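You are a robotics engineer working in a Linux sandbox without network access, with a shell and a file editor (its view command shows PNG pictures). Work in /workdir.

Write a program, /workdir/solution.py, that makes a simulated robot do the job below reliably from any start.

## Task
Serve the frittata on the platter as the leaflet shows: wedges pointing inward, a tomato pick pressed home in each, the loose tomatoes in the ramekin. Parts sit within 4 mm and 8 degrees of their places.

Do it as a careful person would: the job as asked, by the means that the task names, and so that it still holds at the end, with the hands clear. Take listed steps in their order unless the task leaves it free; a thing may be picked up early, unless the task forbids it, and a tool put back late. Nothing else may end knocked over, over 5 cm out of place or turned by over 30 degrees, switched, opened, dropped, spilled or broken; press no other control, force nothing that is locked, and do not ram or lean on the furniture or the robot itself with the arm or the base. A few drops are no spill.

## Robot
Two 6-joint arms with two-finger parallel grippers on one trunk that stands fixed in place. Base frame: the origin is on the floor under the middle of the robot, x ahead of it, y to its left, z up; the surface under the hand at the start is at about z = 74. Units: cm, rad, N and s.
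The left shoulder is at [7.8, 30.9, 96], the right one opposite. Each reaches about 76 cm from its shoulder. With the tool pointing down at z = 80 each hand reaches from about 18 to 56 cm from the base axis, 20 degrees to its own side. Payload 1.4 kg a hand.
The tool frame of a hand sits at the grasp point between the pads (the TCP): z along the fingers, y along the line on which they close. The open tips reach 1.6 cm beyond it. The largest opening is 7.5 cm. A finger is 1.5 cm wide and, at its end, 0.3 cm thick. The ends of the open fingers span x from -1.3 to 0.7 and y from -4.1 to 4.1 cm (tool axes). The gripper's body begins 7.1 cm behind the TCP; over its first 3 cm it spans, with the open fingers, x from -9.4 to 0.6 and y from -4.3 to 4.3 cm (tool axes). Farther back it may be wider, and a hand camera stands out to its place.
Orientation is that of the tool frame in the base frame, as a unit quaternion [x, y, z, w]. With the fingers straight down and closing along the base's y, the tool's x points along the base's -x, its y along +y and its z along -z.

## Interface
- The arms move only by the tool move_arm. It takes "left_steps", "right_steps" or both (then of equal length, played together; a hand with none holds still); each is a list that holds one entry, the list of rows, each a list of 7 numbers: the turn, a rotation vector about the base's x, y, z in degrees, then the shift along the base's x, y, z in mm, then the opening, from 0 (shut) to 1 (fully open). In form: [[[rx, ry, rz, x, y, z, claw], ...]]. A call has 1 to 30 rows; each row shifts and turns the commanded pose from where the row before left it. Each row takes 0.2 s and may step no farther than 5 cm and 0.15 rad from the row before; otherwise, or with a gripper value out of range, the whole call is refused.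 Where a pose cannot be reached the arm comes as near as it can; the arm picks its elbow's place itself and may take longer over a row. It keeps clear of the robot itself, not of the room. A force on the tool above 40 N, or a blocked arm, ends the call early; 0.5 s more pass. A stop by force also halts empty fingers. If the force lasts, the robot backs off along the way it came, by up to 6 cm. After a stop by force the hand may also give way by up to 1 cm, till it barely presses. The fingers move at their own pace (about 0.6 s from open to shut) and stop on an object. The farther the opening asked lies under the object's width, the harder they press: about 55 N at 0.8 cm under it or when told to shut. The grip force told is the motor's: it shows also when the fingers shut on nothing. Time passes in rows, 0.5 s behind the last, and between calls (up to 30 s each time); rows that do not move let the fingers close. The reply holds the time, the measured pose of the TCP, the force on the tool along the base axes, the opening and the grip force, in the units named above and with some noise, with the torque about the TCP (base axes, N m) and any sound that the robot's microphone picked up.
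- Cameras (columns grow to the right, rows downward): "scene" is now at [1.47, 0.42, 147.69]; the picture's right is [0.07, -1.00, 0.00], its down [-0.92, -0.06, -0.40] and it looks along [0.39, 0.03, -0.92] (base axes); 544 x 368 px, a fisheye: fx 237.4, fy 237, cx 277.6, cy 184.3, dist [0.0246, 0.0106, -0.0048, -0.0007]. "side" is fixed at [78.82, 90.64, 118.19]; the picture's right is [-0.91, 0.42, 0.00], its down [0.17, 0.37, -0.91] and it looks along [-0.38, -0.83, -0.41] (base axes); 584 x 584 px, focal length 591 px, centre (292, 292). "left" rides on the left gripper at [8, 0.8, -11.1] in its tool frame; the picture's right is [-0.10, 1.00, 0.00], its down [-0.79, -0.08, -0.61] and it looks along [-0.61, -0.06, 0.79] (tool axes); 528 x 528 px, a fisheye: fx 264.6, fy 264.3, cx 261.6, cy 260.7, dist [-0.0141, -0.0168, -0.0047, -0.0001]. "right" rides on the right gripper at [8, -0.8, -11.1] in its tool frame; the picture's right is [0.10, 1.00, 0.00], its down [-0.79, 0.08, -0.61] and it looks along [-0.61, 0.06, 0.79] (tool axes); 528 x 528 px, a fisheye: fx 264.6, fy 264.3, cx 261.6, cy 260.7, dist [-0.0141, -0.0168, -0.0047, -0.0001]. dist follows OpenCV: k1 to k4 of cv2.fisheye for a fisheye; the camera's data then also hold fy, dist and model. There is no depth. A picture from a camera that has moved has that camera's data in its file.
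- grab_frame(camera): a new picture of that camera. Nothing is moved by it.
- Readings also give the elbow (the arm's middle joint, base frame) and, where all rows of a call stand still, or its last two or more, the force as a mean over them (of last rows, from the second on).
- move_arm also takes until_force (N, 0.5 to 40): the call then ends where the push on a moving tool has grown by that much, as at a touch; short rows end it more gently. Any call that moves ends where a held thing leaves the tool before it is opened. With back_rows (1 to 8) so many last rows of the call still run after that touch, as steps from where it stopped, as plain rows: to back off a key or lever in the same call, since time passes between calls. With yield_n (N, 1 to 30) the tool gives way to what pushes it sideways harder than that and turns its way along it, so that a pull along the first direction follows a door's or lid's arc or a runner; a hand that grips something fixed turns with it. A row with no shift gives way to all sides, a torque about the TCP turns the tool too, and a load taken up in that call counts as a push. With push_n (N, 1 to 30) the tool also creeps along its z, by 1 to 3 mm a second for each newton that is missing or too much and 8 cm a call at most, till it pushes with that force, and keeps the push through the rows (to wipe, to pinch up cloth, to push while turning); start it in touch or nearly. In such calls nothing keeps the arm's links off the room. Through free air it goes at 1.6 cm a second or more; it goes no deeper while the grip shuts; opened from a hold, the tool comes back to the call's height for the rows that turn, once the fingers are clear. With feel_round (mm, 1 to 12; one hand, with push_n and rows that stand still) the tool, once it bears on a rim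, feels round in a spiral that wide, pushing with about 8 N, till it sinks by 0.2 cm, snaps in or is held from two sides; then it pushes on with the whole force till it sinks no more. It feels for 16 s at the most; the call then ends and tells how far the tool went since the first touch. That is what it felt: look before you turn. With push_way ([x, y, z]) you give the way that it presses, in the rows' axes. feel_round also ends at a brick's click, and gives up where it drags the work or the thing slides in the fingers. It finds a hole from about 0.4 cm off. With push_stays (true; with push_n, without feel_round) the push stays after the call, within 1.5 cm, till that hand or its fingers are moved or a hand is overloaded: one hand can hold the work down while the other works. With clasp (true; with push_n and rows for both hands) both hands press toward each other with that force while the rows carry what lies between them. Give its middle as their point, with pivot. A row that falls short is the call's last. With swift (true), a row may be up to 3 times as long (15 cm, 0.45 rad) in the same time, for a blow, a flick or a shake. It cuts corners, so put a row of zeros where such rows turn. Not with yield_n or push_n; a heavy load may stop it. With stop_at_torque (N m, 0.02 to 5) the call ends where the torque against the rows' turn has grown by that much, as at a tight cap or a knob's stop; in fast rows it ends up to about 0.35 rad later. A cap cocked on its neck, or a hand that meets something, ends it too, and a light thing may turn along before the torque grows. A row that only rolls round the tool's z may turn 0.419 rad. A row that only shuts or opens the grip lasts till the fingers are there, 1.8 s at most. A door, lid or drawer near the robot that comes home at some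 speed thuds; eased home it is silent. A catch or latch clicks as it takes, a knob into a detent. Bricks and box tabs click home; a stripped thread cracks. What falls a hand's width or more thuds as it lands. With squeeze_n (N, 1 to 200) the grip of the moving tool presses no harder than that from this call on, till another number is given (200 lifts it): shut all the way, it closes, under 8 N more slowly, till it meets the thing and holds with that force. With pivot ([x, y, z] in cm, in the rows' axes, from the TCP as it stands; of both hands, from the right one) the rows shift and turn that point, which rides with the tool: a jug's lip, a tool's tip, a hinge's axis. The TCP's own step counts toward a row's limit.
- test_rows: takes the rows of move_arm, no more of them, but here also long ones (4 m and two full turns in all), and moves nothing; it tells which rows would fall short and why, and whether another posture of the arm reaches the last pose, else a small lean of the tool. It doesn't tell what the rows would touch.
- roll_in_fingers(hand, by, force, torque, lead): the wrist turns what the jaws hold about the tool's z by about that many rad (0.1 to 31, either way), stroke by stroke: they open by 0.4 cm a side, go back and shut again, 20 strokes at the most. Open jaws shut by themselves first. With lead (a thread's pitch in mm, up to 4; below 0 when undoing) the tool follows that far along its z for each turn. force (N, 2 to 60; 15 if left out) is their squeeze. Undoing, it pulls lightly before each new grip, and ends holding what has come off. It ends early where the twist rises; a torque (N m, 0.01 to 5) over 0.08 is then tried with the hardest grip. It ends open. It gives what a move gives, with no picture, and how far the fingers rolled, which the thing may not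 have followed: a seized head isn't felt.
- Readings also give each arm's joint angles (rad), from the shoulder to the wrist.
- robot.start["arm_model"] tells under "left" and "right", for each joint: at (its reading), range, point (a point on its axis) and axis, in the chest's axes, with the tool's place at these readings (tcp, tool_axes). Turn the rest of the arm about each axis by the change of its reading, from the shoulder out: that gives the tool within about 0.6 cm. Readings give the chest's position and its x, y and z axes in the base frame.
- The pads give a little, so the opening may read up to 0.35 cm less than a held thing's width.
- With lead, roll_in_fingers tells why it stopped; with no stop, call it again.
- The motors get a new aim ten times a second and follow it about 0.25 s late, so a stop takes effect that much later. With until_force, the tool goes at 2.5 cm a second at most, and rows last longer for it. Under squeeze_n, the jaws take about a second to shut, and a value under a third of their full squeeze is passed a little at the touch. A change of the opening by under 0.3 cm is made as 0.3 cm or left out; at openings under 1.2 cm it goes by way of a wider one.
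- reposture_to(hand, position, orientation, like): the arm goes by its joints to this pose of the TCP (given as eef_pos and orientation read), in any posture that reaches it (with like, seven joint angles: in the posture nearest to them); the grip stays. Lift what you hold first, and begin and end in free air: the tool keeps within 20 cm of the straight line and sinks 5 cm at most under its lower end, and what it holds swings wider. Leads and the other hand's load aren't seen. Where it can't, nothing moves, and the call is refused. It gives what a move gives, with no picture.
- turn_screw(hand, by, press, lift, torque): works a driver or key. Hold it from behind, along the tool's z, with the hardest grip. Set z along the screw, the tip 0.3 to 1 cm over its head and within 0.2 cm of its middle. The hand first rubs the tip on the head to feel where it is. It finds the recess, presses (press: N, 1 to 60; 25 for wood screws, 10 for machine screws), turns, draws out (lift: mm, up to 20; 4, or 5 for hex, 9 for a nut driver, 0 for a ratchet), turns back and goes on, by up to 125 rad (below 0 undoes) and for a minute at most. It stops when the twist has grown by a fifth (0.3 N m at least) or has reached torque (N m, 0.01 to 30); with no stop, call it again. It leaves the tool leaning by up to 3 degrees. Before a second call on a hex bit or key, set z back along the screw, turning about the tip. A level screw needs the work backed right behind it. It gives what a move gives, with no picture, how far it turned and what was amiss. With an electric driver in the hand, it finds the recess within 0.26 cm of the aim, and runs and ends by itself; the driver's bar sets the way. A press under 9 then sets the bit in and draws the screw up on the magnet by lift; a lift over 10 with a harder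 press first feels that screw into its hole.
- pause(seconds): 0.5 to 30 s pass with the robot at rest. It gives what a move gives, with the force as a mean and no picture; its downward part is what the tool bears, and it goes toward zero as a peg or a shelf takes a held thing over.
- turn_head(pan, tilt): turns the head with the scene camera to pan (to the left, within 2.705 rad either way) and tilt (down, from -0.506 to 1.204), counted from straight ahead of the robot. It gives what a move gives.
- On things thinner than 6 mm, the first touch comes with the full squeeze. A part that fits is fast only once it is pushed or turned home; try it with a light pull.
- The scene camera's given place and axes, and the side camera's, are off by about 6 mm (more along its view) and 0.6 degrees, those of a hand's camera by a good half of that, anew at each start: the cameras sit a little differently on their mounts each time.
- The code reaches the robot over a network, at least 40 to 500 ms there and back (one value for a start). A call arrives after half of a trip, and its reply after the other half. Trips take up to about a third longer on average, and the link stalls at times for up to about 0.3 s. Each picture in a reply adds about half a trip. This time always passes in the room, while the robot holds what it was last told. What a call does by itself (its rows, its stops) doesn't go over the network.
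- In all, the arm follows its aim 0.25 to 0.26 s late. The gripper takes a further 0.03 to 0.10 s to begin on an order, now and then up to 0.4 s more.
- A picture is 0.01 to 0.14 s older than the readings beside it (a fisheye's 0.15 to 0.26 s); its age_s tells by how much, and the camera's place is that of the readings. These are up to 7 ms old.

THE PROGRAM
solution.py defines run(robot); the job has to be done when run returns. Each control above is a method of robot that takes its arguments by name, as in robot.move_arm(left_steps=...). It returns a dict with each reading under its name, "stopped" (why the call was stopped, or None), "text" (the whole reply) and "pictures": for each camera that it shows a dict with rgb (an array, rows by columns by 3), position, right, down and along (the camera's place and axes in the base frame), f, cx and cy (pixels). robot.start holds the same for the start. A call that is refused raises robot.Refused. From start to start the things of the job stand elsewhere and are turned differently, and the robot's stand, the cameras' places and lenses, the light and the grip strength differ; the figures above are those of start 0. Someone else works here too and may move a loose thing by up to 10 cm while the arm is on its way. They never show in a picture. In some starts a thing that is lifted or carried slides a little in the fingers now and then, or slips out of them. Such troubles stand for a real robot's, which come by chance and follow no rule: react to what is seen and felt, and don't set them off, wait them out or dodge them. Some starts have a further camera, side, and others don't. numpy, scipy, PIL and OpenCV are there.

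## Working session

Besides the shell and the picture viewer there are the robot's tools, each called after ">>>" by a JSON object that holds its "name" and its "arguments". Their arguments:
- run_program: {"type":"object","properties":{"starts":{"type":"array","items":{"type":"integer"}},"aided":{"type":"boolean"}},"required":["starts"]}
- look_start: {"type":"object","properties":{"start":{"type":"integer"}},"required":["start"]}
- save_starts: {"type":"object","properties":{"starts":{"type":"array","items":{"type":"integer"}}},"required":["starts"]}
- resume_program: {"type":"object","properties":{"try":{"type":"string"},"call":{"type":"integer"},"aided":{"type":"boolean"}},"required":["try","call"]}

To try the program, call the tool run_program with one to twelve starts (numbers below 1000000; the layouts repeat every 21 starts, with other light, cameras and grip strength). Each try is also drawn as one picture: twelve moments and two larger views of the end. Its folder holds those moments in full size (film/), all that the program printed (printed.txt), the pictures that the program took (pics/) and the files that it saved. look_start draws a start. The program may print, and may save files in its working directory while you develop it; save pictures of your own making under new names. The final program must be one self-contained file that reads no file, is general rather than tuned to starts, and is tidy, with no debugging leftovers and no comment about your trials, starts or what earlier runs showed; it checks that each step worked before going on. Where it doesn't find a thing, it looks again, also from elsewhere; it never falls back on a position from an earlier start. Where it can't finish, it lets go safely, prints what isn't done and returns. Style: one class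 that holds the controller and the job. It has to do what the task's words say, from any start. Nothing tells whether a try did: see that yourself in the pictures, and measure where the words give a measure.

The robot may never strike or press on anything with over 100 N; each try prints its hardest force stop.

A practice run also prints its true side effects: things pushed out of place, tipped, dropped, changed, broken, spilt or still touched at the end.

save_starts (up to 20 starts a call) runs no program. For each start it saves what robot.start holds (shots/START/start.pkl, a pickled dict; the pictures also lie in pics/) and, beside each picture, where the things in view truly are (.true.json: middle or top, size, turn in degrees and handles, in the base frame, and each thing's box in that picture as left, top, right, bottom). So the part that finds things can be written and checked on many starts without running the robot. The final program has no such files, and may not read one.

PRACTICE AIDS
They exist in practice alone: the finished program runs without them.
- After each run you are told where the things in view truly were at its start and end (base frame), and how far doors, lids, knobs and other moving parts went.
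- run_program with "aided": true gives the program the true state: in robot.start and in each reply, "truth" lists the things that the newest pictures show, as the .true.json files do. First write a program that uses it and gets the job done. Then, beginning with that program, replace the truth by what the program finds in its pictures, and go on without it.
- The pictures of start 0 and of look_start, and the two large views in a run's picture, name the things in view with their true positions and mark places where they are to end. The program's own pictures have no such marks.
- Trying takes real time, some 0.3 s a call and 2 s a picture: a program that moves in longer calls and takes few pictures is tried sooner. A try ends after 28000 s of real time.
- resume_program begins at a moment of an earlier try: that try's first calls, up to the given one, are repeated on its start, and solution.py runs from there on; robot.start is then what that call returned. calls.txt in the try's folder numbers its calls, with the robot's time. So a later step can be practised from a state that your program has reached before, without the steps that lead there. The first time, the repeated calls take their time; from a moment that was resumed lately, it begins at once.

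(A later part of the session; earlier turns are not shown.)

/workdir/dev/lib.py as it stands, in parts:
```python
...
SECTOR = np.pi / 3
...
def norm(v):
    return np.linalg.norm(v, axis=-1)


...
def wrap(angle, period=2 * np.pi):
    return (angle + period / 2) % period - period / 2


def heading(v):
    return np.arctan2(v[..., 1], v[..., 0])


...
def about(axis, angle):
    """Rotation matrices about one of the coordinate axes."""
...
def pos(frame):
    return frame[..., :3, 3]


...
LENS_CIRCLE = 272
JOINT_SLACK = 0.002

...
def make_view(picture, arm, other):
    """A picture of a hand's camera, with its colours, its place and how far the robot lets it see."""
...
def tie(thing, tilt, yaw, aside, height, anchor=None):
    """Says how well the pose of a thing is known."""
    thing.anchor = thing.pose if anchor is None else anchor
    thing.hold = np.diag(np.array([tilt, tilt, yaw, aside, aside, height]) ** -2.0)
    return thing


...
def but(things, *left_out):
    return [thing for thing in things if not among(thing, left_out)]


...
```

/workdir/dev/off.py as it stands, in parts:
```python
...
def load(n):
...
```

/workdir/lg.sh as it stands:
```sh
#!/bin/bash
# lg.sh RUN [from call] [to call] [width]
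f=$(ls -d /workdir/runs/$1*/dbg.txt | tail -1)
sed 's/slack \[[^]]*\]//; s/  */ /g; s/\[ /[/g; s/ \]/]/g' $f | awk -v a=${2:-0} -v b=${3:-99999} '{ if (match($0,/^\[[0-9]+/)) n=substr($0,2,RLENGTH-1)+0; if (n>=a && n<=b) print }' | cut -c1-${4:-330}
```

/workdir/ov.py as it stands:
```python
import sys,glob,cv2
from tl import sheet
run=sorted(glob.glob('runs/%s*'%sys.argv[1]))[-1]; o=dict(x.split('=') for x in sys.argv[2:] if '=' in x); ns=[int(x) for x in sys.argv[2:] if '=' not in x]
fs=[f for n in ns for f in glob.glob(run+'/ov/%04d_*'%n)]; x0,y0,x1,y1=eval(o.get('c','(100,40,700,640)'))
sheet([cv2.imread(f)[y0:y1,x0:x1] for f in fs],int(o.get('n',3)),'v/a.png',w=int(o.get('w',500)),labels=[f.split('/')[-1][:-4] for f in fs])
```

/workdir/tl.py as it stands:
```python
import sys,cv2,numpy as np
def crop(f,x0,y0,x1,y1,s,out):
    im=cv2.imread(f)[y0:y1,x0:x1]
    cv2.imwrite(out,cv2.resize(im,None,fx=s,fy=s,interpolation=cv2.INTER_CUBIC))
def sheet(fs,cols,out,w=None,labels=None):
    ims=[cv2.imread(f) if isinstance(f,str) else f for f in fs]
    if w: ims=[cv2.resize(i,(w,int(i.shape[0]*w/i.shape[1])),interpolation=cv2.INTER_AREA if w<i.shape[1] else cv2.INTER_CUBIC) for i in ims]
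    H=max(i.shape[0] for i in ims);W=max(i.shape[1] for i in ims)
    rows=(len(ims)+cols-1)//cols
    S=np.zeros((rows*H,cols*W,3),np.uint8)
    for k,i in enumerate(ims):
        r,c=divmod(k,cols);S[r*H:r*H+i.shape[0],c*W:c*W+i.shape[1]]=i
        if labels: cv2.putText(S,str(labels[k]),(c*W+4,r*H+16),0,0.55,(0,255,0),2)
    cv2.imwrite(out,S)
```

>>> {"name": "resume_program", "arguments": {"try": "021_start8", "call": 48, "aided": true}}

```text
start 8: the program ran to its end; ended at 243 s after 92 calls; force stops 0; side effects: none; picture: runs/022_start8/film.png
truly, at the start (base frame, cm): serving platter middle [56.5, 1.0, 74.8], turned -90.0 degrees; salad ramekin middle [64.9, -22.4, 75.7], turned -86.0 degrees; salad tomato middle [39.2, -34.0, 75.2], turned 94.0 degrees; salad tomato middle [39.2, -44.2, 75.2], turned 157.0 degrees; salad tomato middle [67.8, -33.1, 75.2], turned -81.0 degrees; salad tomato middle [51.1, -45.5, 75.2], turned 84.0 degrees; frittata wedge middle [48.0, 38.1, 76.5], turned 9.0 degrees; frittata wedge middle [49.3, 30.2, 76.5], turned 9.0 degrees; frittata wedge middle [36.4, 25.4, 75.3], turned 8.0 degrees; frittata wedge middle [61.9, 45.6, 75.7], turned -172.0 degrees; frittata wedge middle [66.2, 37.0, 76.5], turned -152.0 degrees; frittata wedge middle [64.1, 25.8, 76.5], turned -44.0 degrees; tomato pick middle [47.6, -26.8, 75.2], turned -47.0 degrees; tomato pick middle [54.7, -38.4, 75.2], turned -2.0 degrees; tomato pick middle [32.6, -36.8, 75.2], turned -25.0 degrees; tomato pick middle [31.4, -5.6, 75.2], turned -14.0 degrees
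truly, at the end (base frame, cm): serving platter middle [56.5, 1.0, 74.8], turned -90.0 degrees; salad ramekin middle [64.9, -22.4, 75.7], turned -86.0 degrees; salad tomato middle [39.2, -34.0, 75.2], turned 94.0 degrees; salad tomato middle [39.2, -44.2, 75.2], turned 157.0 degrees; salad tomato middle [67.8, -33.1, 75.2], turned -81.0 degrees; salad tomato middle [51.1, -45.5, 75.2], turned 84.0 degrees; frittata wedge middle [48.0, 38.1, 76.5], turned 9.0 degrees; frittata wedge middle [49.3, 30.2, 76.5], turned 9.0 degrees; frittata wedge middle [36.4, 25.4, 75.3], turned 8.0 degrees; frittata wedge middle [61.9, 45.6, 75.7], turned -172.0 degrees; frittata wedge middle [66.2, 37.0, 76.5], turned -152.0 degrees; frittata wedge middle [64.1, 25.8, 76.5], turned -44.0 degrees; tomato pick middle [47.6, -26.8, 75.2], turned -47.0 degrees; tomato pick middle [54.7, -38.4, 75.2], turned -2.0 degrees; tomato pick middle [32.6, -36.8, 75.2], turned -25.0 degrees; tomato pick middle [31.4, -5.6, 75.2], turned -14.0 degrees
calls 140 {'ramekin': 0, 'tomato': 0, 'wedge': 0, 'pick': 0} real 106
```

```bash
cd /workdir/dev; cat > o6.py <<'E'
from off import *
out,arms,things=pickle.load(open(glob.glob('/workdir/runs/022*/play.pkl')[0],'rb'))
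src=open('lib.py').read().replace('JOINT_SLACK = 0.002','JOINT_SLACK = np.ones(6)*.004')
G={}; exec(src,G); arm=arms[0]; arm.way=np.zeros(6); use=[t for t in things if t.kind in('platter','ramekin','wedge','tomato','pick')]
v=make_view(out[0][1],arm,arms[1]); G['adjust']([v],[tie(t,.01,.02,.2,.05) for t in use],(4,2,1.2,1),but(things,*use),arms=[arm]); s0=v.slack.copy(); r0=v.reading
arm.flaws[:6]+=s0; arm.flaw_mean=arm.flaws
for tag,pic,r,lag in out:
    j=tag[0]; G['JOINT_SLACK'][:]=.0005; G['JOINT_SLACK'][j]=.02
    v=make_view(pic,arm,arms[1]); G['adjust']([v],[tie(t,.0001,.0001,.001,.001) for t in use],(4,2,1.2,1),but(things,*use),arms=[arm])
    print(tag,'read %.1f lag %.1f b %.1f'%((r-r0)[j]*1e3,lag[j]*1e3,v.slack[j]*1e3),(v.slack*1e3).round(1))
E
python o6.py
```

```text
(0, 'start') read 0.0 lag -1.2 b -0.0 [-0. -0. -0.  0.  0. -0.]
(0, 'move+1') read 25.8 lag 9.0 b -1.9 [-1.9 -0.2  0.   0.1 -0.3  0.1]
(0, 'relax') read 24.3 lag 1.6 b -0.3 [-0.3 -0.2 -0.   0.1 -0.2  0. ]
(0, 'opp') read 21.4 lag -0.8 b 2.7 [ 2.7 -0.   0.1  0.1 -0.3  0.1]
(0, 'rev small') read 19.8 lag -8.4 b 3.8 [ 3.8  0.   0.2  0.2 -0.2  0. ]
(0, 'rev more') read 13.6 lag -7.2 b 3.7 [ 3.7 -0.2 -0.1  0.  -0.1  0.1]
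(0, 'rev more') read 10.1 lag -8.7 b 3.6 [ 3.6 -0.1  0.   0.1 -0.1 -0.1]
(0, 'relax') read 11.3 lag -1.2 b 2.4 [ 2.4 -0.2 -0.   0.1 -0.2  0.1]
(0, 'move-1') read -17.3 lag -8.6 b 4.0 [ 4.   0.1  0.1  0.2 -0.1  0.2]
(0, 'relax') read -16.0 lag -1.2 b 2.3 [ 2.3  0.1  0.2  0.2 -0.1  0.1]
(0, 'opp') read -12.8 lag 0.4 b -0.9 [-0.9 -0.   0.3  0.4 -0.1  0. ]
(0, 'rev small') read -10.9 lag 8.1 b -2.8 [-2.8 -0.4  0.2  0.5 -0.2 -0. ]
(0, 'rev more') read -6.9 lag 9.1 b -2.3 [-2.3 -0.3  0.3  0.5 -0.4  0.1]
(0, 'rev more') read -0.4 lag 7.7 b -2.1 [-2.1 -0.3  0.4  0.5 -0.2 -0. ]
(0, 'relax') read -1.4 lag 1.0 b -1.0 [-1.  -0.2  0.4  0.5 -0.2 -0.2]
(4, 'move+1') read 35.1 lag 13.7 b -3.2 [-0.4 -0.2  0.1  0.2 -3.2 -0.3]
(4, 'relax') read 33.6 lag 1.5 b -1.5 [-0.3 -0.   0.1  0.2 -1.5 -0.2]
(4, 'opp') read 31.6 lag -8.1 b 0.8 [-0.4 -0.3 -0.2 -0.   0.8 -0.3]
(4, 'rev small') read 30.0 lag -19.5 b 2.2 [-0.1 -0.3 -0.2 -0.   2.2 -0.1]
(4, 'rev more') read 29.9 lag -24.3 b 2.5 [ 0.2 -0.3 -0.2 -0.1  2.5  0. ]
(4, 'rev more') read 16.6 lag -16.0 b 2.2 [-0.1 -0.2  0.   0.1  2.2 -0.1]
(4, 'relax') read 19.6 lag -3.0 b -0.3 [ 0.2 -0.2  0.1  0.2 -0.3 -0. ]
(4, 'move-1') read -14.8 lag -15.6 b 2.3 [-0.5 -0.1  0.1  0.2  2.3 -0.3]
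(4, 'relax') read -11.9 lag -2.9 b 0.1 [ 0.2 -0.   0.1  0.2  0.1 -0. ]
(4, 'opp') read -10.4 lag 8.6 b -2.2 [-0.3 -0.3  0.3  0.5 -2.2 -0.3]
(4, 'rev small') read -4.5 lag 15.2 b -2.2 [ 0.3 -0.1  0.3  0.3 -2.2 -0. ]
(4, 'rev more') read 1.4 lag 14.2 b -2.3 [ 0.2 -0.   0.3  0.3 -2.3 -0. ]
(4, 'rev more') read 1.6 lag 19.0 b -3.1 [-0.5  0.1  0.3  0.3 -3.1 -0.4]
(4, 'relax') read -0.1 lag 1.7 b -0.7 [-0.1  0.1  0.3  0.3 -0.7 -0.3]
(5, 'move+1') read 21.1 lag 18.8 b -2.0 [-0.1 -0.4  0.1  0.3 -0.1 -2. ]
(5, 'relax') read 19.7 lag 1.4 b -0.5 [-0.1 -0.3  0.1  0.3 -0.2 -0.5]
(5, 'opp') read 18.7 lag -7.4 b 0.4 [-0.1 -0.3  0.   0.2 -0.2  0.4]
(5, 'rev small') read 14.4 lag -13.6 b 1.9 [ 0.3 -0.4  0.2  0.4 -0.3  1.9]
(5, 'rev more') read 14.3 lag -18.6 b 1.8 [ 0.4 -0.3  0.2  0.3 -0.1  1.8]
(5, 'rev more') read 5.3 lag -14.6 b 2.1 [ 0.4 -0.4  0.   0.2 -0.1  2.1]
(5, 'relax') read 6.5 lag -1.2 b 0.3 [ 0.3 -0.3  0.1  0.3 -0.1  0.3]
(5, 'move-1') read -22.5 lag -16.2 b 1.8 [ 0.4 -0.1  0.1  0.1 -0.   1.8]
(5, 'relax') read -21.4 lag -1.1 b 0.4 [0.3 0.1 0.1 0.1 0.  0.4]
(5, 'opp') read -20.4 lag 7.4 b -0.2 [ 0.4  0.   0.2  0.2 -0.  -0.2]
(5, 'rev small') read -17.3 lag 14.9 b -1.0 [ 0.6 -0.4  0.2  0.4  0.  -1. ]
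(5, 'rev more') read -14.9 lag 17.5 b -1.0 [ 0.6 -0.3  0.   0.2  0.  -1. ]
(5, 'rev more') read -3.3 lag 10.8 b -1.1 [ 0.3 -0.2  0.   0.1 -0.2 -1.1]
(5, 'relax') read -4.4 lag 1.1 b -0.2 [ 0.5 -0.1  0.1  0.1  0.  -0.2]
```

```bash
cd /workdir; ./lg.sh 021_start8 150 600 300 | awk '/TURN_PLATTER/{f=1} /TAKE/{f=0} f' | grep -v "STEP\|PARK" | sed 's/m[01]\.[0-9]*\/[0-9]*//g; s/ d\[[^]]*\]//' | cut -c1-170 | head -90
```

```text
[163 422s] TURN_PLATTER
[167 437s] obs l | platter [56.71 1.43 74.] -0.2  true [56.5, 1.0, 74.8] -90.0/0
[168 441s] settle l 1 [-0.07 0.02 0.05]
[169 443s] settle l 1 [-0.02 0.07 -0.09]
[171 446s] obs r | platter [56.62 1.39 74.] -0.5  true [56.5, 1.0, 74.8] -90.0/0
[172 449s] settle r 1 [-0.08 0.08 -0.08]
[173 452s] settle r 1 [0.03 0.04 -0.02]
[175 455s] fingers 0.0 [(0.36, 31.6), (0.44, 30.1)]
[176 461s] pinches [57.05 0.76 74.] 58.8 [(0.32, [2.4, 0.6, 0.9]), (0.4, [2.6, -1.2, 0.0])]
[177 464s] pinches [56.8 0.94 74.] 59.5 [(0.32, [3.1, -1.0, -0.7]), (0.4, [-2.6, -1.3, -2.2])]
[177 464s] pinches [56.8 0.94 74.] 59.5 [(0.32, [3.1, -1.0, -0.7]), (0.4, [-2.6, -1.3, -2.2])]
[179 466s] fingers 2.0 [(2.0, 0.1), (2.0, 0.0)]
[182 471s] obs l | platter [56.86 1.05 73.98] 59.7  true [56.7, 0.7, 74.8] -30.0/0
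[203 520s] TURN_PLATTER
[207 534s] obs l | platter [56.93 1.14 74.] 59.9  true [56.7, 0.7, 74.8] -30.0/0
[208 538s] settle l 1 [-0.15 -0.08 -0.02]
[212 549s] settle l 4 [-0.02 -0.09 -0.1]
[214 551s] obs r | platter [56.92 1.04 74.] 58.7  true [56.7, 0.7, 74.8] -30.0/0
[216 557s] settle r 2 [0.08 0.13 0.01]
[218 562s] settle r 2 [-0.01 0.05 -0.18]
[220 566s] fingers 0.0 [(0.44, 31.3), (0.4, 31.5)]
[221 572s] pinches [56.62 0.57 74.] 115.5 [(0.36, [0.5, 0.8, -0.9]), (0.36, [-2.3, -3.9, 2.5])]
[222 574s] pinches [56.83 1.03 74.] 120.0 [(0.32, [1.7, -0.8, 0.0]), (0.36, [9.2, -0.2, 3.9])]
[222 574s] pinches [56.83 1.03 74.] 120.0 [(0.32, [1.7, -0.8, 0.0]), (0.36, [9.2, -0.2, 3.9])]
[224 577s] fingers 2.0 [(2.04, 0.1), (1.96, 0.0)]
[227 582s] obs l | platter [56.77 1.37 73.97] 117.6  true [56.8, 0.9, 74.8] 28.0/0
[368 878s] TURN_PLATTER
[372 892s] obs l | platter [56.67 1.29 74.] 117.1  true [56.8, 0.9, 74.8] 28.0/0
[374 898s] settle l 2 [-0.1 0.02 -0.23]
[376 904s] settle l 2 [0. -0.01 -0.06]
[378 906s] obs r | platter [56.73 1.3 74.] 117.4  true [56.8, 0.9, 74.8] 28.0/0
[379 909s] settle r 1 [-0.07 -0.03 -0.15]
[380 912s] settle r 1 [-0.02 -0.09 0.02]
[382 915s] fingers 0.0 [(0.36, 31.2), (0.4, 31.5)]
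[383 921s] pinches [56.81 0.89 74.] 179.3 [(0.36, [-0.7, 0.7, -0.5]), (0.36, [-8.3, -3.2, -0.1])]
[383 921s] pinches [56.81 0.89 74.] 179.3 [(0.36, [-0.7, 0.7, -0.5]), (0.36, [-8.3, -3.2, -0.1])]
[385 923s] fingers 2.0 [(1.96, 0.1), (1.96, 0.1)]
[388 929s] obs l | platter [56.67 0.8 73.98] -177.0  true [56.7, 0.5, 74.8] 87.0/0
[475 1130s] TURN_PLATTER
[479 1144s] obs l | platter [56.8 0.94 74.] -176.9  true [56.7, 0.5, 74.8] 87.0/0
[480 1147s] settle l 1 [-0.06 -0.04 -0.05]
[481 1150s] settle l 1 [-0.08 -0.03 -0.04]
[483 1152s] obs r | platter [56.82 0.8 74.] -176.9  true [56.7, 0.5, 74.8] 87.0/0
[485 1158s] settle r 2 [-0.02 -0.05 -0.16]
[486 1161s] settle r 1 [-0.05 -0.09 -0.06]
[488 1164s] fingers 0.0 [(0.48, 32.1), (0.4, 31.2)]
[489 1170s] pinches [56.92 0.77 74.] -120.5 [(0.4, [-0.3, 0.5, 0.7]), (0.4, [-0.1, -1.5, 1.1])]
[490 1173s] pinches [56.85 0.85 74.] -119.9 [(0.36, [2.0, -1.4, 0.9]), (0.4, [-1.4, -2.6, 1.2])]
[490 1173s] pinches [56.85 0.85 74.] -119.9 [(0.36, [2.0, -1.4, 0.9]), (0.4, [-1.4, -2.6, 1.2])]
[492 1176s] fingers 2.0 [(1.96, 0.0), (2.0, 0.1)]
[495 1181s] obs l | platter [56.77 0.97 74.] -128.1  true [56.6, 0.8, 74.8] 142.0/0
[554 1316s] TURN_PLATTER
[558 1330s] obs l | platter [56.56 1.24 74.] -128.4  true [56.6, 0.8, 74.8] 142.0/0
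[559 1333s] settle l 1 [-0.04 -0.02 -0.01]
[563 1344s] settle l 4 [-0.17 -0.02 -0.22]
[565 1347s] obs r | platter [56.63 1.21 74.] -128.3  true [56.6, 0.8, 74.8] 142.0/0
[567 1353s] settle r 2 [-0.25 -0.23 -0.67]
 TEXT 570 stopped in row 7 (right hand): the force on the tool passed its limit at 40 N (the readings are from after the stop); the commanded pose is now the measured one
[570 1360s] PRINT trying again: stopped in row 7 (right hand): the force on the tool passed its limit at 40 N (the readings are from after the stop); the commanded pose i
[570 1360s] RECOVER
[572 1366s] TURN_PLATTER
[576 1374s] obs l | platter [56.61 1.23 74.] -128.2  true [56.7, 0.8, 74.8] 142.0/0
[578 1380s] settle l 2 [-0.07 -0.04 -0.15]
[579 1382s] settle l 1 [0.05 0.03 0.01]
[581 1385s] obs r | platter [56.65 1.2 74.] -128.6  true [56.7, 0.8, 74.8] 142.0/0
[583 1391s] settle r 2 [0.13 0. 0.17]
[585 1396s] settle r 2 [0.07 -0.02 -0.01]
[587 1399s] fingers 0.0 [(0.36, 29.5), (0.44, 32.0)]
[588 1406s] pinches [57.07 1.03 74.] -60.2 [(0.36, [0.1, 2.8, 0.2]), (0.4, [2.6, -0.8, -0.2])]
[588 1406s] pinches [57.07 1.03 74.] -60.2 [(0.36, [0.1, 2.8, 0.2]), (0.4, [2.6, -0.8, -0.2])]
[590 1408s] fingers 2.0 [(1.96, 0.0), (2.0, 0.0)]
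[593 1413s] obs l | platter [57.07 1.05 73.99] -60.2  true [57.0, 0.7, 74.8] -150.0/0
```

```bash
cd /workdir; ./lg.sh 021_start0 345 560 250 | grep -v "release\|SET_DOWN\|STEP\|settle\|PARK" | sed 's/ d\[[^]]*\]//g' | cut -c1-200 | head -70;
```

```text
[348 966s] fingers 5.8 [(5.74, 0.1)]
[350 969s] obs l | platter [57.79 0.04 74.] -19.8 m1.00/98 true [57.7, 0.5, 74.8] -50.0/0 | wedge [51.84 7.01 76.08] 129.5 m0.88/104 true [51.7, 7.4, 76.1] 129.0/0
[350 969s] TURN_PLATTER
[354 983s] obs l | platter [57.72 0.08 74.] -20.6 m0.88/90 true [57.7, 0.5, 74.8] -50.0/0
[359 995s] obs r | platter [57.77 0.08 74.] -20.8 m0.75/89 true [57.7, 0.5, 74.8] -50.0/0
[364 1009s] fingers 0.0 [(0.42, 31.4), (0.45, 28.1)]
 TEXT 365 stopped in row 15 (left hand): the held thing left the tool; the commanded pose is now the measured one
[365 1013s] pinches [55.54 0.34 74.] 31.7 [(0.0, [-0.2, -1.6, -0.7]), (0.5, [8.6, 0.6, -0.3])]
[367 1016s] fingers 2.0 [(1.99, 0.0), (2.02, 0.1)]
[370 1022s] obs l | platter [57.34 1. 73.98] 22.4 m0.72/85 true [57.3, 1.3, 74.8] -9.0/0
[370 1022s] PRINT trying again: stopped in row 15 (left hand): the held thing left the tool; the commanded pose is now the measured one
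[370 1022s] RECOVER
[370 1022s] TURN_PLATTER
[374 1038s] obs l | platter [57.28 0.97 74.] 21.3 m0.90/98 true [57.3, 1.3, 74.8] -9.0/0
[380 1054s] obs r | platter [57.27 0.92 74.] 21.2 m0.82/93 true [57.3, 1.3, 74.8] -9.0/0
[386 1070s] fingers 0.0 [(0.45, 27.9), (0.5, 27.8)]
[387 1077s] pinches [56.75 -0.26 74.] 56.0 [(0.42, [2.4, -0.1, -0.3]), (0.5, [-4.4, -2.9, 0.5])]
[388 1080s] pinches [56.79 0.23 74.] 59.6 [(0.39, [1.1, -0.1, -3.3]), (0.5, [-5.7, -3.3, 0.9])]
[388 1080s] pinches [56.79 0.23 74.] 59.6 [(0.39, [1.1, -0.1, -3.3]), (0.5, [-5.7, -3.3, 0.9])]
[390 1083s] fingers 2.0 [(1.96, 0.0), (1.99, 0.0)]
[393 1089s] obs l | platter [56.78 0.31 73.98] 59.2 m0.84/99 true [56.6, 0.7, 74.8] 29.0/0
[393 1089s] TAKE left wedge [50.19 31. 76.55] gap 6.3 cost 0.4 ybt [-77. -0. 15.] at [1.4 0. 0.3]
[396 1100s] obs l | wedge [50.23 31.04 76.5] 102.8 m0.93/104 true [50.1, 31.3, 76.5] 103.0/0
[401 1114s] fingers 0.0 [(3.95, 2.1)]
[402 1114s] obs l | wedge [50.3 31.04 76.49] 102.5 m0.86/95 true [50.2, 31.4, 76.5] 102.0/0
[406 1126s] obs l | platter [56.75 0.32 74.] 59.2 m0.98/98 true [56.6, 0.7, 74.8] 29.0/0 | HELD [-0.83 -0.12 1.73] m0.58/95 b20 true [48.4, 5.6, 80.0] 149.0/16
[408 1130s] obs l | platter [56.8 0.33 74.] 59.3 m0.99/85 true [56.6, 0.7, 74.8] 29.0/0 | HELD [-0.73 -0.21 2.03] m0.76/94 b26 true [48.7, 5.4, 76.9] 151.0/10
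[412 1142s] fingers 5.6 [(5.57, 0.1)]
[414 1144s] obs l | platter [56.9 0.34 74.] 59.6 m0.93/103 true [56.6, 0.7, 74.8] 29.0/0 | wedge [49.25 5.23 76.08] 151.6 m0.95/104 true [48.9, 5.6, 76.1] 152.0/0
[414 1144s] TAKE left wedge [49.25 5.23 76.08] gap 6.3 cost 1.9 ybt [-28. -0. 15.] at [1.4 0. 0.3]
[416 1149s] obs l | wedge [49.06 5.14 76.08] 151.3 m0.98/104 true [48.9, 5.6, 76.1] 152.0/0
[423 1168s] fingers 0.0 [(3.81, 2.1)]
[424 1168s] obs l | wedge [49.11 5.08 76.08] 152.7 m0.97/95 true [48.8, 5.4, 76.1] 153.0/0
[427 1175s] obs l | platter [56.88 0.4 74.] 59.6 m1.00/84 true [56.6, 0.7, 74.8] 29.0/0 | HELD [-0.96 -0.04 1.92] m0.97/95 b15 true [48.8, 5.3, 77.5] 150.0/0
[431 1187s] fingers 5.6 [(5.63, 0.2)]
[433 1190s] obs l | platter [56.86 0.38 74.] 59.7 m0.96/98 true [56.6, 0.7, 74.8] 29.0/0 | wedge [49.02 5.12 76.09] 149.8 m0.92/104 true [48.8, 5.4, 76.1] 150.0/0
[433 1190s] TURN_PLATTER
[437 1205s] obs l | platter [56.83 0.47 74.] 59.2 m0.97/96 true [56.6, 0.7, 74.8] 29.0/0
[441 1214s] obs r | platter [56.78 0.33 74.] 58.3 m0.53/78 true [56.6, 0.7, 74.8] 29.0/0
[445 1225s] fingers 0.0 [(0.42, 26.3), (0.39, 28.0)]
[446 1231s] pinches [57.04 0.27 74.] 115.7 [(0.31, [0.8, 1.7, -0.6]), (0.45, [-7.2, -2.4, 1.7])]
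[447 1235s] pinches [56.87 0.42 74.] 119.9 [(0.31, [-0.2, 1.9, 0.9]), (0.45, [-4.6, -0.4, -1.0])]
[447 1235s] pinches [56.87 0.42 74.] 119.9 [(0.31, [-0.2, 1.9, 0.9]), (0.45, [-4.6, -0.4, -1.0])]
[449 1238s] fingers 2.0 [(1.99, 0.1), (1.99, 0.1)]
[452 1244s] obs l | platter [57.16 0.52 73.97] 115.8 m0.76/99 true [57.3, 1.0, 74.8] 86.0/0
[452 1244s] TAKE left wedge [36.03 16.38 75.31] gap 6.3 cost 2.7 ybt [3. 0. -7.] at [1.4 -0. -0.1]
[454 1253s] obs l | wedge [35.95 16.39 75.31] 3.0 m0.97/104 true [36.0, 16.8, 75.3] 3.0/0
[459 1267s] fingers 0.0 [(4.87, 6.0)]
[460 1267s] obs l | wedge [35.88 16.27 75.28] 2.3 m0.94/87 true [36.0, 16.7, 75.3] 2.0/0
 TEXT 461 stopped in row 7 (left hand): the held thing left the tool; the commanded pose is now the measured one
[461 1270s] PRINT trying again: stopped in row 7 (left hand): the held thing left the tool; the commanded pose is now the measured one
[461 1270s] RECOVER
[462 1272s] fingers 4.0 [(4.03, 0.1)]
[462 1272s] SEEK
[468 1285s] TAKE right tomato [51.08 -37.88 76.58] gap 3.9 cost 0.0 ybt [0. 0. 15.] at [-0. -0. -0.]
[470 1293s] obs r | tomato [51.08 -37.88 76.58] 0.0 m0.00/36 true [57.4, -1.4, 76.4] 25.0/57
[470 1293s] PRINT trying again: the tomato is not where it was
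[470 1293s] RECOVER
[470 1293s] SEEK
[481 1325s] SURVEY
[531 1470s] TAKE left wedge [37.59 16.35 75.33] gap 6.3 cost 2.8 ybt [-1. 0. 0.] at [1.4 0. -0.1]
[533 1496s] obs l | wedge [37.58 16.42 75.3] -1.3 m0.96/104 true [37.5, 16.7, 75.3] -1.0/0
[540 1515s] fingers 0.0 [(4.79, 2.8)]
[541 1515s] obs l | wedge [37.62 16.27 75.29] -2.3 m0.97/86 true [37.5, 16.6, 75.3] -2.0/0
 TEXT 542 stopped in row 6 (left hand): the held thing left the tool; the commanded pose is now the measured one
[542 1518s] PRINT trying again: stopped in row 6 (left hand): the held thing left the tool; the commanded pose is now the measured one
[542 1518s] RECOVER
[543 1520s] fingers 4.3 [(4.34, 0.0)]
[543 1520s] SEEK
[549 1534s] TAKE right tomato [50.56 -36.25 76.82] gap 3.9 cost 0.0 ybt [-40. 0. 15.] at [0. 0. -0.]
```

```bash
cd /workdir; ./lg.sh 021_start8 228 555 450 | grep -v "release\|SET_DOWN\|STEP\|settle\|PARK\|pinches\|fingers [2-9]" | sed 's/| platter [^|]*//; s/ m[01]\.[0-9]*\/[0-9]*//g' | grep -v "obs . $" | cut -c1-160 | head -90;
```

```text
[229 590s] obs l | wedge [36.48 25.86 75.3] 7.7 d[-0.01 0.02 0.18 -0.08 0.05 0.01] true [36.4, 25.4, 75.3] 8.0/0
[233 598s] fingers 0.0 [(4.88, 4.7)]
[234 598s] obs l | wedge [36.49 25.9 75.29] 8.1 d[-0.05 0.01 0.41 0.02 0.04 -0.01] true [36.4, 25.4, 75.3] 8.0/0
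[235 602s] LAY_ASIDE
[238 610s] obs l | HELD [1.35 0.01 1.15] d[2.2 1.4 0.87 -0.12 -0.05 0.06] b-6 true [37.0, 15.7, 79.3] 98.0/5
[245 626s] obs l | wedge [37.06 15.97 75.3] 97.7 d[-0.25 0.14 -0.02 0.08 -0.14 0.02] true [36.9, 15.5, 75.3] 98.0/0
[245 626s] TAKE left wedge [37.06 15.97 75.3] gap 6.3 cost 0.1 ybt [-82. -0. 7.] at [1.4 0. -0.1]
[248 637s] obs l | wedge [37.07 15.72 75.28] 98.3 d[-0. -0.02 0.52 0.01 -0.25 -0.02] true [36.9, 15.5, 75.3] 98.0/0
[252 647s] fingers 0.0 [(3.8, 6.8)]
[253 647s] obs l | wedge [37.19 15.7 75.26] 98.2 d[0.01 0. -0.05 0.11 -0.02 -0.02] true [37.0, 15.5, 75.3] 97.0/0
[256 656s] obs l | HELD [-1.44 0.03 1.34] d[0.23 -0.79 0.8 -0.08 -0.03 0.16] b7 true [48.8, 6.0, 80.5] 147.0/1
[258 659s] obs l | HELD [-1.46 0.03 1.36] d[0.11 -0.49 0.22 -0.01 -0. 0.02] b6 true [48.9, 5.8, 77.9] 148.0/1
[264 672s] obs l | wedge [48.75 6.62 76.11] 147.4 d[0.05 -0.21 0.16 -0.42 0.22 0.18] true [48.8, 5.9, 76.1] 147.0/0
[264 672s] TAKE left wedge [48.75 6.62 76.11] gap 6.3 cost 1.8 ybt [-33. 0. 8.] at [1.4 0. -0.1]
[266 675s] obs l | wedge [48.63 6.42 76.1] 147.2 d[0. 0.01 -0.14 -0.11 -0.2 -0.01] true [48.8, 5.9, 76.1] 147.0/0
[273 692s] fingers 0.0 [(4.04, 6.3)]
[274 692s] obs l | wedge [48.86 6.22 76.08] 148.8 d[-0.03 -0.05 1.57 0.23 -0.2 -0.02] true [48.7, 5.8, 76.1] 148.0/0
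[277 698s] obs l | HELD [-1.8 0.15 1.52] d[-0.13 -0.56 0.13 -0.18 -0.01 0.12] b7 true [49.2, 6.1, 77.5] 147.0/0
[283 711s] obs l | wedge [48.71 6.48 76.1] 147.3 d[-0.01 -0.2 -0.26 -0.4 0.21 0.18] true [48.8, 5.8, 76.1] 147.0/0
[283 711s] TAKE left wedge [48.71 6.48 76.1] gap 5.4 cost 3.4 ybt [-33. 0. 8.] at [1.4 0. -0.1]
[285 714s] obs l | wedge [48.61 6.33 76.11] 146.8 d[-0. 0.01 -0.48 -0.1 -0.16 0.01] true [48.8, 5.8, 76.1] 147.0/0
[291 728s] fingers 0.0 [(4.04, 3.8)]
[292 728s] obs l | wedge [48.81 6.13 76.08] 147.8 d[-0.02 -0.04 0.99 0.2 -0.2 -0.02] true [48.7, 5.7, 76.1] 148.0/0
[295 734s] obs l | HELD [-1.71 0.1 1.34] d[-0.62 -0.31 0.13 -0.18 -0. 0.12] b7 true [49.1, 6.1, 77.4] 148.0/0
[301 747s] obs l | wedge [48.77 6.4 76.09] 147.1 d[0.08 -0.03 -0.18 -0.34 0.2 0.12] true [48.9, 5.9, 76.1] 148.0/0
[301 747s] TAKE left wedge [48.77 6.4 76.09] gap 5.4 cost 4.9 ybt [-33. 0. 8.] at [1.4 -0. -0.1]
[303 750s] obs l | wedge [48.69 6.37 76.1] 147.1 d[-0. 0. -0. -0.08 -0.03 0.01] true [48.9, 5.9, 76.1] 148.0/0
[307 759s] fingers 0.0 [(4.0, 4.0)]
[308 759s] obs l | wedge [48.79 6.15 76.09] 148.6 d[-0.03 -0.04 1.52 0.1 -0.23 -0.01] true [48.7, 5.7, 76.1] 149.0/0
[311 765s] obs l | HELD [-1.7 0.15 1.32] d[-0.24 -0.13 0.13 -0.21 -0.01 0.13] b7 true [49.2, 6.0, 77.5] 148.0/0
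[317 778s] obs l | wedge [48.62 6.41 76.09] 146.9 d[-0.08 -0.25 0.09 -0.39 0.23 0.13] true [48.7, 5.7, 76.1] 147.0/0
[317 778s] TAKE left wedge [48.62 6.41 76.09] gap 5.4 cost 6.4 ybt [-33. 0. 8.] at [1.4 -0. -0.1]
[319 780s] obs l | wedge [48.66 6.48 76.1] 146.9 d[-0. 0. 0.05 0.04 0.06 0.01] true [48.7, 5.7, 76.1] 147.0/0
[325 795s] fingers 0.0 [(4.0, 6.1)]
[326 795s] obs l | wedge [48.91 6.31 76.08] 145.5 d[-0.03 -0.04 -1.43 0.25 -0.16 -0.02] true [48.8, 5.9, 76.1] 145.0/0
[329 801s] obs l | HELD [-1.79 0.01 1.39] d[0.12 -0.75 0.19 -0.19 -0.02 0.14] b7 true [49.0, 6.0, 77.5] 147.0/0
[335 814s] obs l | wedge [48.61 6.28 76.09] 147.2 d[0.03 -0.13 -0.22 -0.44 0.15 0.15] true [48.6, 5.6, 76.1] 147.0/0
[335 814s] TAKE left wedge [48.61 6.28 76.09] gap 5.4 cost 7.9 ybt [-33. 0. 8.] at [1.4 0. -0.1]
[337 817s] obs l | wedge [48.47 6.05 76.11] 147.2 d[-0. 0.01 0.02 -0.14 -0.23 0.02] true [48.6, 5.6, 76.1] 147.0/0
[341 826s] fingers 0.0 [(4.04, 6.6)]
[342 826s] obs l | wedge [48.67 5.88 76.08] 148.7 d[-0.03 -0.05 1.49 0.21 -0.17 -0.03] true [48.5, 5.4, 76.1] 149.0/0
[345 832s] obs l | HELD [-1.89 0.13 1.28] d[-0.34 -0.34 0.15 -0.2 -0.01 0.14] b7 true [49.2, 6.0, 77.5] 147.0/0
[351 844s] obs l | wedge [48.63 6.4 76.1] 147.3 d[-0.05 -0.39 -0.12 -0.44 0.28 0.18] true [48.8, 6.0, 76.1] 148.0/0
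[351 844s] TAKE left wedge [48.63 6.4 76.1] gap 5.4 cost 9.4 ybt [-33. 0. 8.] at [1.4 0. -0.1]
[353 848s] obs l | wedge [48.68 6.47 76.1] 147.5 d[0. -0. 0.18 0.05 0.07 0.] true [48.8, 6.0, 76.1] 148.0/0
[358 859s] fingers 0.0 [(3.96, 5.5)]
[359 859s] obs l | wedge [48.81 6.2 76.07] 148.7 d[-0.03 -0.05 1.23 0.13 -0.27 -0.02] true [48.8, 5.9, 76.1] 149.0/0
[362 865s] obs l | HELD [-1.64 0.13 1.47] d[-0.11 -0.61 0.06 -0.18 -0.01 0.15] b7 true [48.9, 5.8, 77.5] 148.0/0
[368 878s] obs l | wedge [48.85 6.52 76.09] 147.2 d[-0.18 -0.1 0.11 -0.25 0.31 0.2] true [49.0, 6.1, 76.1] 148.0/0
[368 878s] TURN_PLATTER
[382 915s] fingers 0.0 [(0.36, 31.2), (0.4, 31.5)]
[388 929s] TAKE left wedge [49.4 30.64 76.56] gap 6.3 cost 3.2 ybt [9. -0. 0.] at [1.4 -0. -0.1]
[390 936s] obs l | wedge [49.34 30.59 76.52] 8.8 d[0.14 0.06 -0.26 -0.06 -0.05 -0.05] true [49.3, 30.2, 76.5] 9.0/0
[395 948s] fingers 0.0 [(4.8, 2.5)]
[396 948s] obs l | wedge [49.36 30.57 76.52] 8.9 d[-0.01 -0.01 0.1 0.02 -0.02 0.] true [49.3, 30.2, 76.5] 9.0/0
 TEXT 397 stopped in row 5 (left hand): the held thing left the tool; the commanded pose is now the measured one
[397 951s] PRINT trying again: stopped in row 5 (left hand): the held thing left the tool; the commanded pose is now the measured one
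[397 951s] RECOVER
[398 952s] SEEK
[404 966s] TAKE left wedge [48.22 38.5 76.5] gap 6.3 cost 3.3 ybt [9. 0. 0.] at [1.4 0. 0.3]
[406 976s] obs l | wedge [48.02 38.62 76.52] 8.7 d[0.03 0.09 -0.36 -0.2 0.11 0.02] true [48.0, 38.1, 76.5] 9.0/0
[410 985s] fingers 0.0 [(4.48, 3.2)]
[411 985s] obs l | wedge [48.11 38.62 76.51] 9.0 d[-0.07 -0. 0.34 0.09 0. -0.01] true [48.0, 38.1, 76.5] 9.0/0
[412 988s] LAY_ASIDE
[415 998s] obs l | HELD [1.2 0.02 1.47] d[1.49 -0.81 0.74 -0.27 -0.06 0.03] b-0 true [36.5, 15.5, 78.9] -141.0/13
[422 1013s] obs l | wedge [37.08 16.22 75.3] -141.3 d[-0.05 -0.13 0.31 0.15 0.22 -0.04] true [37.0, 15.9, 75.3] -141.0/0
[422 1013s] TAKE left wedge [37.08 16.22 75.3] gap 6.3 cost 0.1 ybt [39. -0. 8.] at [1.4 0. -0.1]
[425 1025s] obs l | wedge [37.12 16.27 75.28] -141.2 d[-0.01 0.01 0.11 0.05 0.06 -0.02] true [37.0, 15.9, 75.3] -141.0/0
[429 1034s] fingers 0.0 [(3.76, 6.3)]
[430 1034s] obs l | wedge [37.16 15.99 75.27] -141.1 d[0.01 -0.01 0.04 0.04 -0.28 -0.01] true [37.1, 15.8, 75.3] -140.0/0
 TEXT 431 stopped in row 9 (left hand): the held thing left the tool; the commanded pose is now the measured one
[431 1038s] PRINT trying again: stopped in row 9 (left hand): the held thing left the tool; the commanded pose is now the measured one
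[431 1038s] RECOVER
[432 1039s] SEEK
[438 1050s] TAKE left wedge [36.58 15.57 75.18] gap 6.3 cost 0.4 ybt [39. 4. 14.] at [1.4 -0. 0.3]
[440 1056s] obs l | wedge [36.5 15.44 75.28] -140.8 d[-2.72 -3.31 0.63 -0.08 -0.14 0.1] true [36.4, 15.0, 75.3] -141.0/0
[444 1065s] fingers 0.0 [(3.92, 4.1)]
[445 1065s] obs l | wedge [36.57 15.39 75.27] -140.6 d[0.01 0.01 0.2 0.07 -0.05 -0.01] true [36.4, 14.9, 75.3] -141.0/0
[448 1074s] obs l | HELD [-1.33 -0.01 1.78] d[0.43 0.53 0.47 -0.04 -0.03 0.13] b15 true [48.2, 4.7, 80.4] 153.0/1
[450 1078s] obs l | HELD [-1.34 -0. 1.76] d[0.2 -0.8 -0.4 -0.02 0.01 -0.02] b14 true [48.5, 4.7, 77.7] 154.0/1
[457 1093s] obs l | wedge [48.49 5.24 76.11] 152.8 d[0.02 -0.16 -0.22 -0.26 0.16 0.12] true [48.4, 4.8, 76.1] 153.0/0
[457 1093s] TAKE left wedge [48.49 5.24 76.11] gap 6.3 cost 1.9 ybt [-27. 0. 8.] at [1.4 -0. -0.1]
[459 1097s] obs l | wedge [48.49 5.14 76.11] 152.9 d[-0.01 -0.01 0.11 -0. -0.1 -0.] true [48.4, 4.8, 76.1] 153.0/0
[465 1111s] fingers 0.0 [(3.88, 2.5)]
[466 1111s] obs l | wedge [48.63 5.03 76.08] 153.9 d[-0. -0.01 0.96 0.13 -0.12 -0.03] true [48.4, 4.6, 76.1] 154.0/0
[469 1117s] obs l | HELD [-1.41 0.08 1.17] d[1.27 -0.04 -0.12 -0.08 -0.03 0.07] b8 true [48.5, 4.7, 77.4] 153.0/0
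[475 1130s] obs l | wedge [48.93 5.33 76.08] 153.4 d[0.03 -0.29 0.35 0.05 0.2 0.09] true [48.6, 4.9, 76.1] 154.0/0
[475 1130s] TURN_PLATTER
[488 1164s] fingers 0.0 [(0.48, 32.1), (0.4, 31.2)]
[495 1181s] TAKE left wedge [49.72 30.71 76.32] gap 6.3 cost 3.4 ybt [9. -1. -0.] at [1.4 -0. 0.3]
```

```bash
cd /workdir; python ov.py 021_start0 470 203 452 w=480 'c=(0,0,792,792)'; cd dev; python -c "
from off import *
for n in (48,183,253,452,468,531):
    f=glob.glob('/workdir/runs/021_start0/ck/%04d.pkl'%n)
    if not f: continue
    _,d=pickle.load(open(f[0],'rb')); print(n,[(t.kind[0],pos(t.pose).round(1).tolist(),int(t.home),round(t.match,2)) for t in d['scene'].things if t.kind in('tomato','pick')],[t.kind for t in d['lost']])
" | sed 's/np.float64//g'; ls ../runs/021_start0/ck | tr '\n' ' '
```

```text
48 [('t', [34.3, -23.0, 75.2], 0, (1.0)), ('t', [32.6, 2.3, 75.2], 0, (1.0)), ('p', [52.3, -42.0, 75.2], 0, (0.76)), ('p', [45.4, -44.0, 75.2], 0, (0.76)), ('t', [58.3, -43.5, 75.2], 0, (1.0)), ('p', [36.1, -4.4, 75.2], 0, (0.91)), ('p', [67.5, -39.7, 75.2], 0, (0.9)), ('p', [31.8, -42.5, 75.2], 0, (0.84)), ('p', [74.8, -30.6, 75.2], 0, (0.85)), ('t', [44.1, -24.4, 75.9], 0, (1.0))] []
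183 [('p', [52.3, -42.0, 75.2], 0, (0.9)), ('p', [45.4, -44.0, 75.2], 0, (0.92)), ('p', [36.1, -4.4, 75.2], 0, (0.95)), ('p', [67.5, -39.7, 75.2], 0, (0.99)), ('p', [31.8, -42.5, 75.2], 0, (0.84)), ('p', [74.8, -30.6, 75.2], 0, 0.0), ('t', [58.2, 0.6, 76.4], 1, (0.88)), ('t', [56.5, 2.4, 76.4], 1, (0.78)), ('t', [56.5, -1.2, 76.4], 1, (0.92)), ('t', [54.9, 0.6, 76.4], 1, (0.75))] []
452 [('p', [52.2, -42.0, 75.2], 0, (0.77)), ('p', [45.3, -43.9, 75.2], 0, (0.78)), ('p', [36.0, -4.4, 75.2], 0, (0.84)), ('p', [67.4, -39.7, 75.1], 0, (0.9)), ('p', [31.7, -42.5, 75.2], 0, (0.87)), ('p', [74.7, -30.6, 75.2], 0, (0.89)), ('t', [56.2, 1.1, 76.4], 1, (0.26))] []
0048.pkl 0068.pkl 0087.pkl 0105.pkl 0123.pkl 0146.pkl 0166.pkl 0183.pkl 0203.pkl 0276.pkl 0295.pkl 0313.pkl 0329.pkl 0350.pkl 0370.pkl 0393.pkl 0414.pkl 0433.pkl 0452.pkl 0461.pkl 0470.pkl 0542.pkl 0551.pkl 
```

View /workdir/v/a.png

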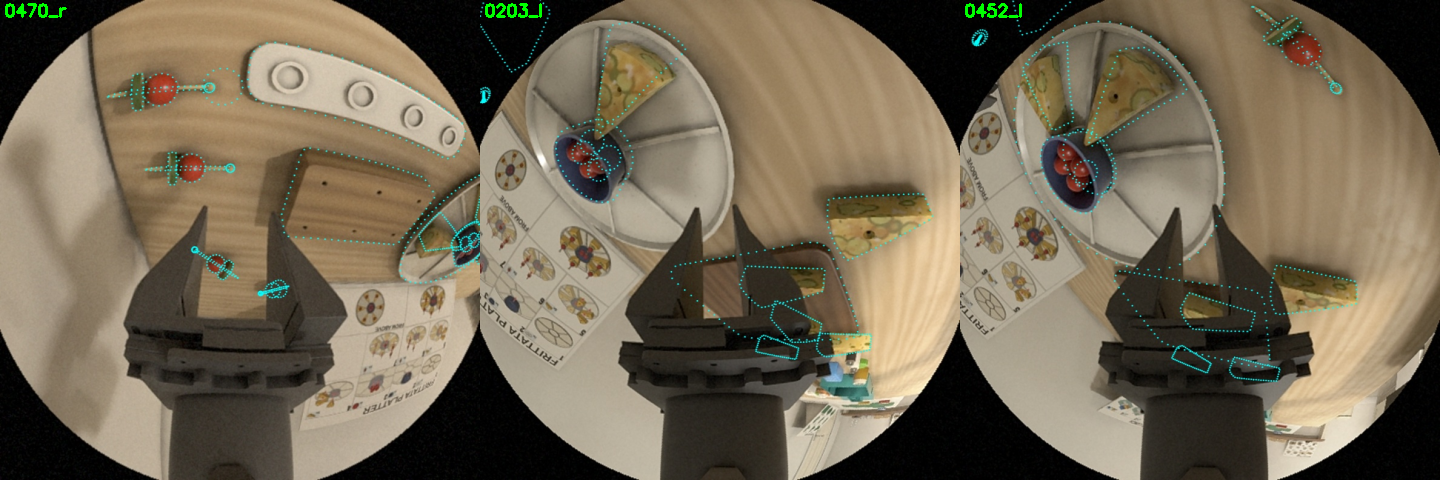

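```bash
cd /workdir/dev; cat > wt.py <<'E'
# trace of the true places of things on the platter, in its frame
from off import *
run=sys.argv[1]; last={}; 
def local(truth):
    p=[u for u in truth if 'platter' in u['name']]
    if not p: return None
    p=p[0]; out=[]
    for u in truth:
        d=np.array(u['centre'])-p['centre']; a=np.radians(p['yaw']+90)
        if 'wedge' in u['name'] and norm(d[:2])<13:
            ang=heading(d)-a; k=int(np.floor(ang/SECTOR))%6; mid=(k+.5)*SECTOR+a; e=(d@about(2,mid))[:2]-[9.08,0]
            out.append((k,e,np.degrees(wrap(np.radians(u['yaw'])-mid)),u['tilt'],u['centre'][2]))
        if 'ramekin' in u['name'] and norm(d[:2])<5: out.append((9,(d@about(2,a))[:2],0,u['tilt'],u['centre'][2]))
    return out
for f in sorted(glob.glob(f'/workdir/runs/{run}*/obs/*.pkl')):
    st,hand,pic,truth=pickle.load(open(f,'rb'))
    for k,e,y,t,z in local(truth) or []:
        if z<76.7 and (k not in last or norm(e-last[k][0])>.22 or abs(y-last[k][1])>2.5):
            print(int(f[-8:-4]),hand[0],'slot',k,e.round(1),round(y),t,z); last[k]=(e,y)
E
python wt.py 021_start0; python wt.py 021_start8; grep "TURN\|PIERCE" ../runs/021_start8/dbg.txt | tr '\n' ' '
```

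```text
68 r slot 9 [0.  0.1] 0 0 76.5
166 l slot 2 [ 0.2 -0.2] 0 0 76.1
174 l slot 2 [0.2 0.1] 2 0 76.1
203 l slot 9 [-0.1 -0.2] 0 0 76.5
203 l slot 2 [-0.4  0.4] 2 0 76.1
276 l slot 1 [0.1 0.1] 0 0 76.1
286 l slot 1 [ 0.1 -0.3] -2 0 76.1
295 l slot 1 [ 0.3 -0.2] 0 0 76.1
313 l slot 1 [ 0.1 -0.1] 0 0 76.1
340 l slot 1 [ 0.2 -0.3] 0 0 76.1
350 l slot 1 [0.1 0.2] -1 0 76.1
370 l slot 1 [-0.5  0.2] 0 0 76.1
393 l slot 1 [-0.6  0.6] 1 0 76.1
414 l slot 0 [ 0.  -0.2] 3 0 76.1
424 l slot 0 [ 0. -0.] 4 0 76.1
433 l slot 0 [ 0. -0.] 1 0 76.1
452 l slot 9 [-0.   0.1] 0 0 76.5
452 l slot 1 [-0.6  1.4] 6 0 76.1
452 l slot 0 [-0.4  0.4] 1 0 76.1
66 r slot 9 [0.1 0. ] 0 0 76.5
163 l slot 2 [ 0.3 -0. ] 1 0 76.1
203 l slot 1 [ 0.1 -0. ] 0 0 76.1
227 l slot 1 [-0.6  0.6] 2 0 76.1
227 l slot 2 [-0.5  0.7] 5 0 76.1
264 l slot 0 [ 0.4 -0. ] -1 0 76.1
292 l slot 0 [0.3 0.2] 0 0 76.1
301 l slot 0 [ 0.3 -0.1] 0 0 76.1
308 l slot 0 [0.3 0.2] 1 0 76.1
326 l slot 0 [ 0.4 -0. ] -3 0 76.1
335 l slot 0 [0.4 0.4] -1 0 76.1
342 l slot 0 [0.3 0.6] 1 0 76.1
351 l slot 0 [ 0.4 -0.1] 0 0 76.1
368 l slot 0 [ 0.3 -0.3] 0 0 76.1
388 l slot 0 [-0.4  0.2] 1 0 76.1
388 l slot 1 [-0.6  1.3] 5 0 76.1
388 l slot 2 [ 0.3 -0.3] 0 0 76.1
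457 l slot 5 [0.2 0.9] 6 0 76.1
475 l slot 5 [0.1 0.7] 7 0 76.1
495 l slot 5 [-0.5  1.2] 8 0 76.1
495 l slot 0 [-0.5  0.8] 3 0 76.1
495 l slot 1 [ 0.3 -0.2] 0 0 76.1
495 l slot 2 [-0.7 -2.2] -5 0 76.1
537 l slot 4 [0.2 0.1] 1 0 76.1
547 l slot 4 [0.4 0. ] 1 1 76.1
554 l slot 4 [ 0.  -0.1] 1 0 76.1
576 l slot 5 [-0.7  1.3] 12 0 76.0
638 l slot 3 [0.1 0.1] -1 0 76.1
678 r slot 3 [ 0.1 -0.1] 0 0 76.1
[163 422s] TURN_PLATTER [203 520s] TURN_PLATTER [368 878s] TURN_PLATTER [475 1130s] TURN_PLATTER [554 1316s] TURN_PLATTER [572 1366s] TURN_PLATTER [658 1579s] PIERCE [707 1701s] PIERCE 
```

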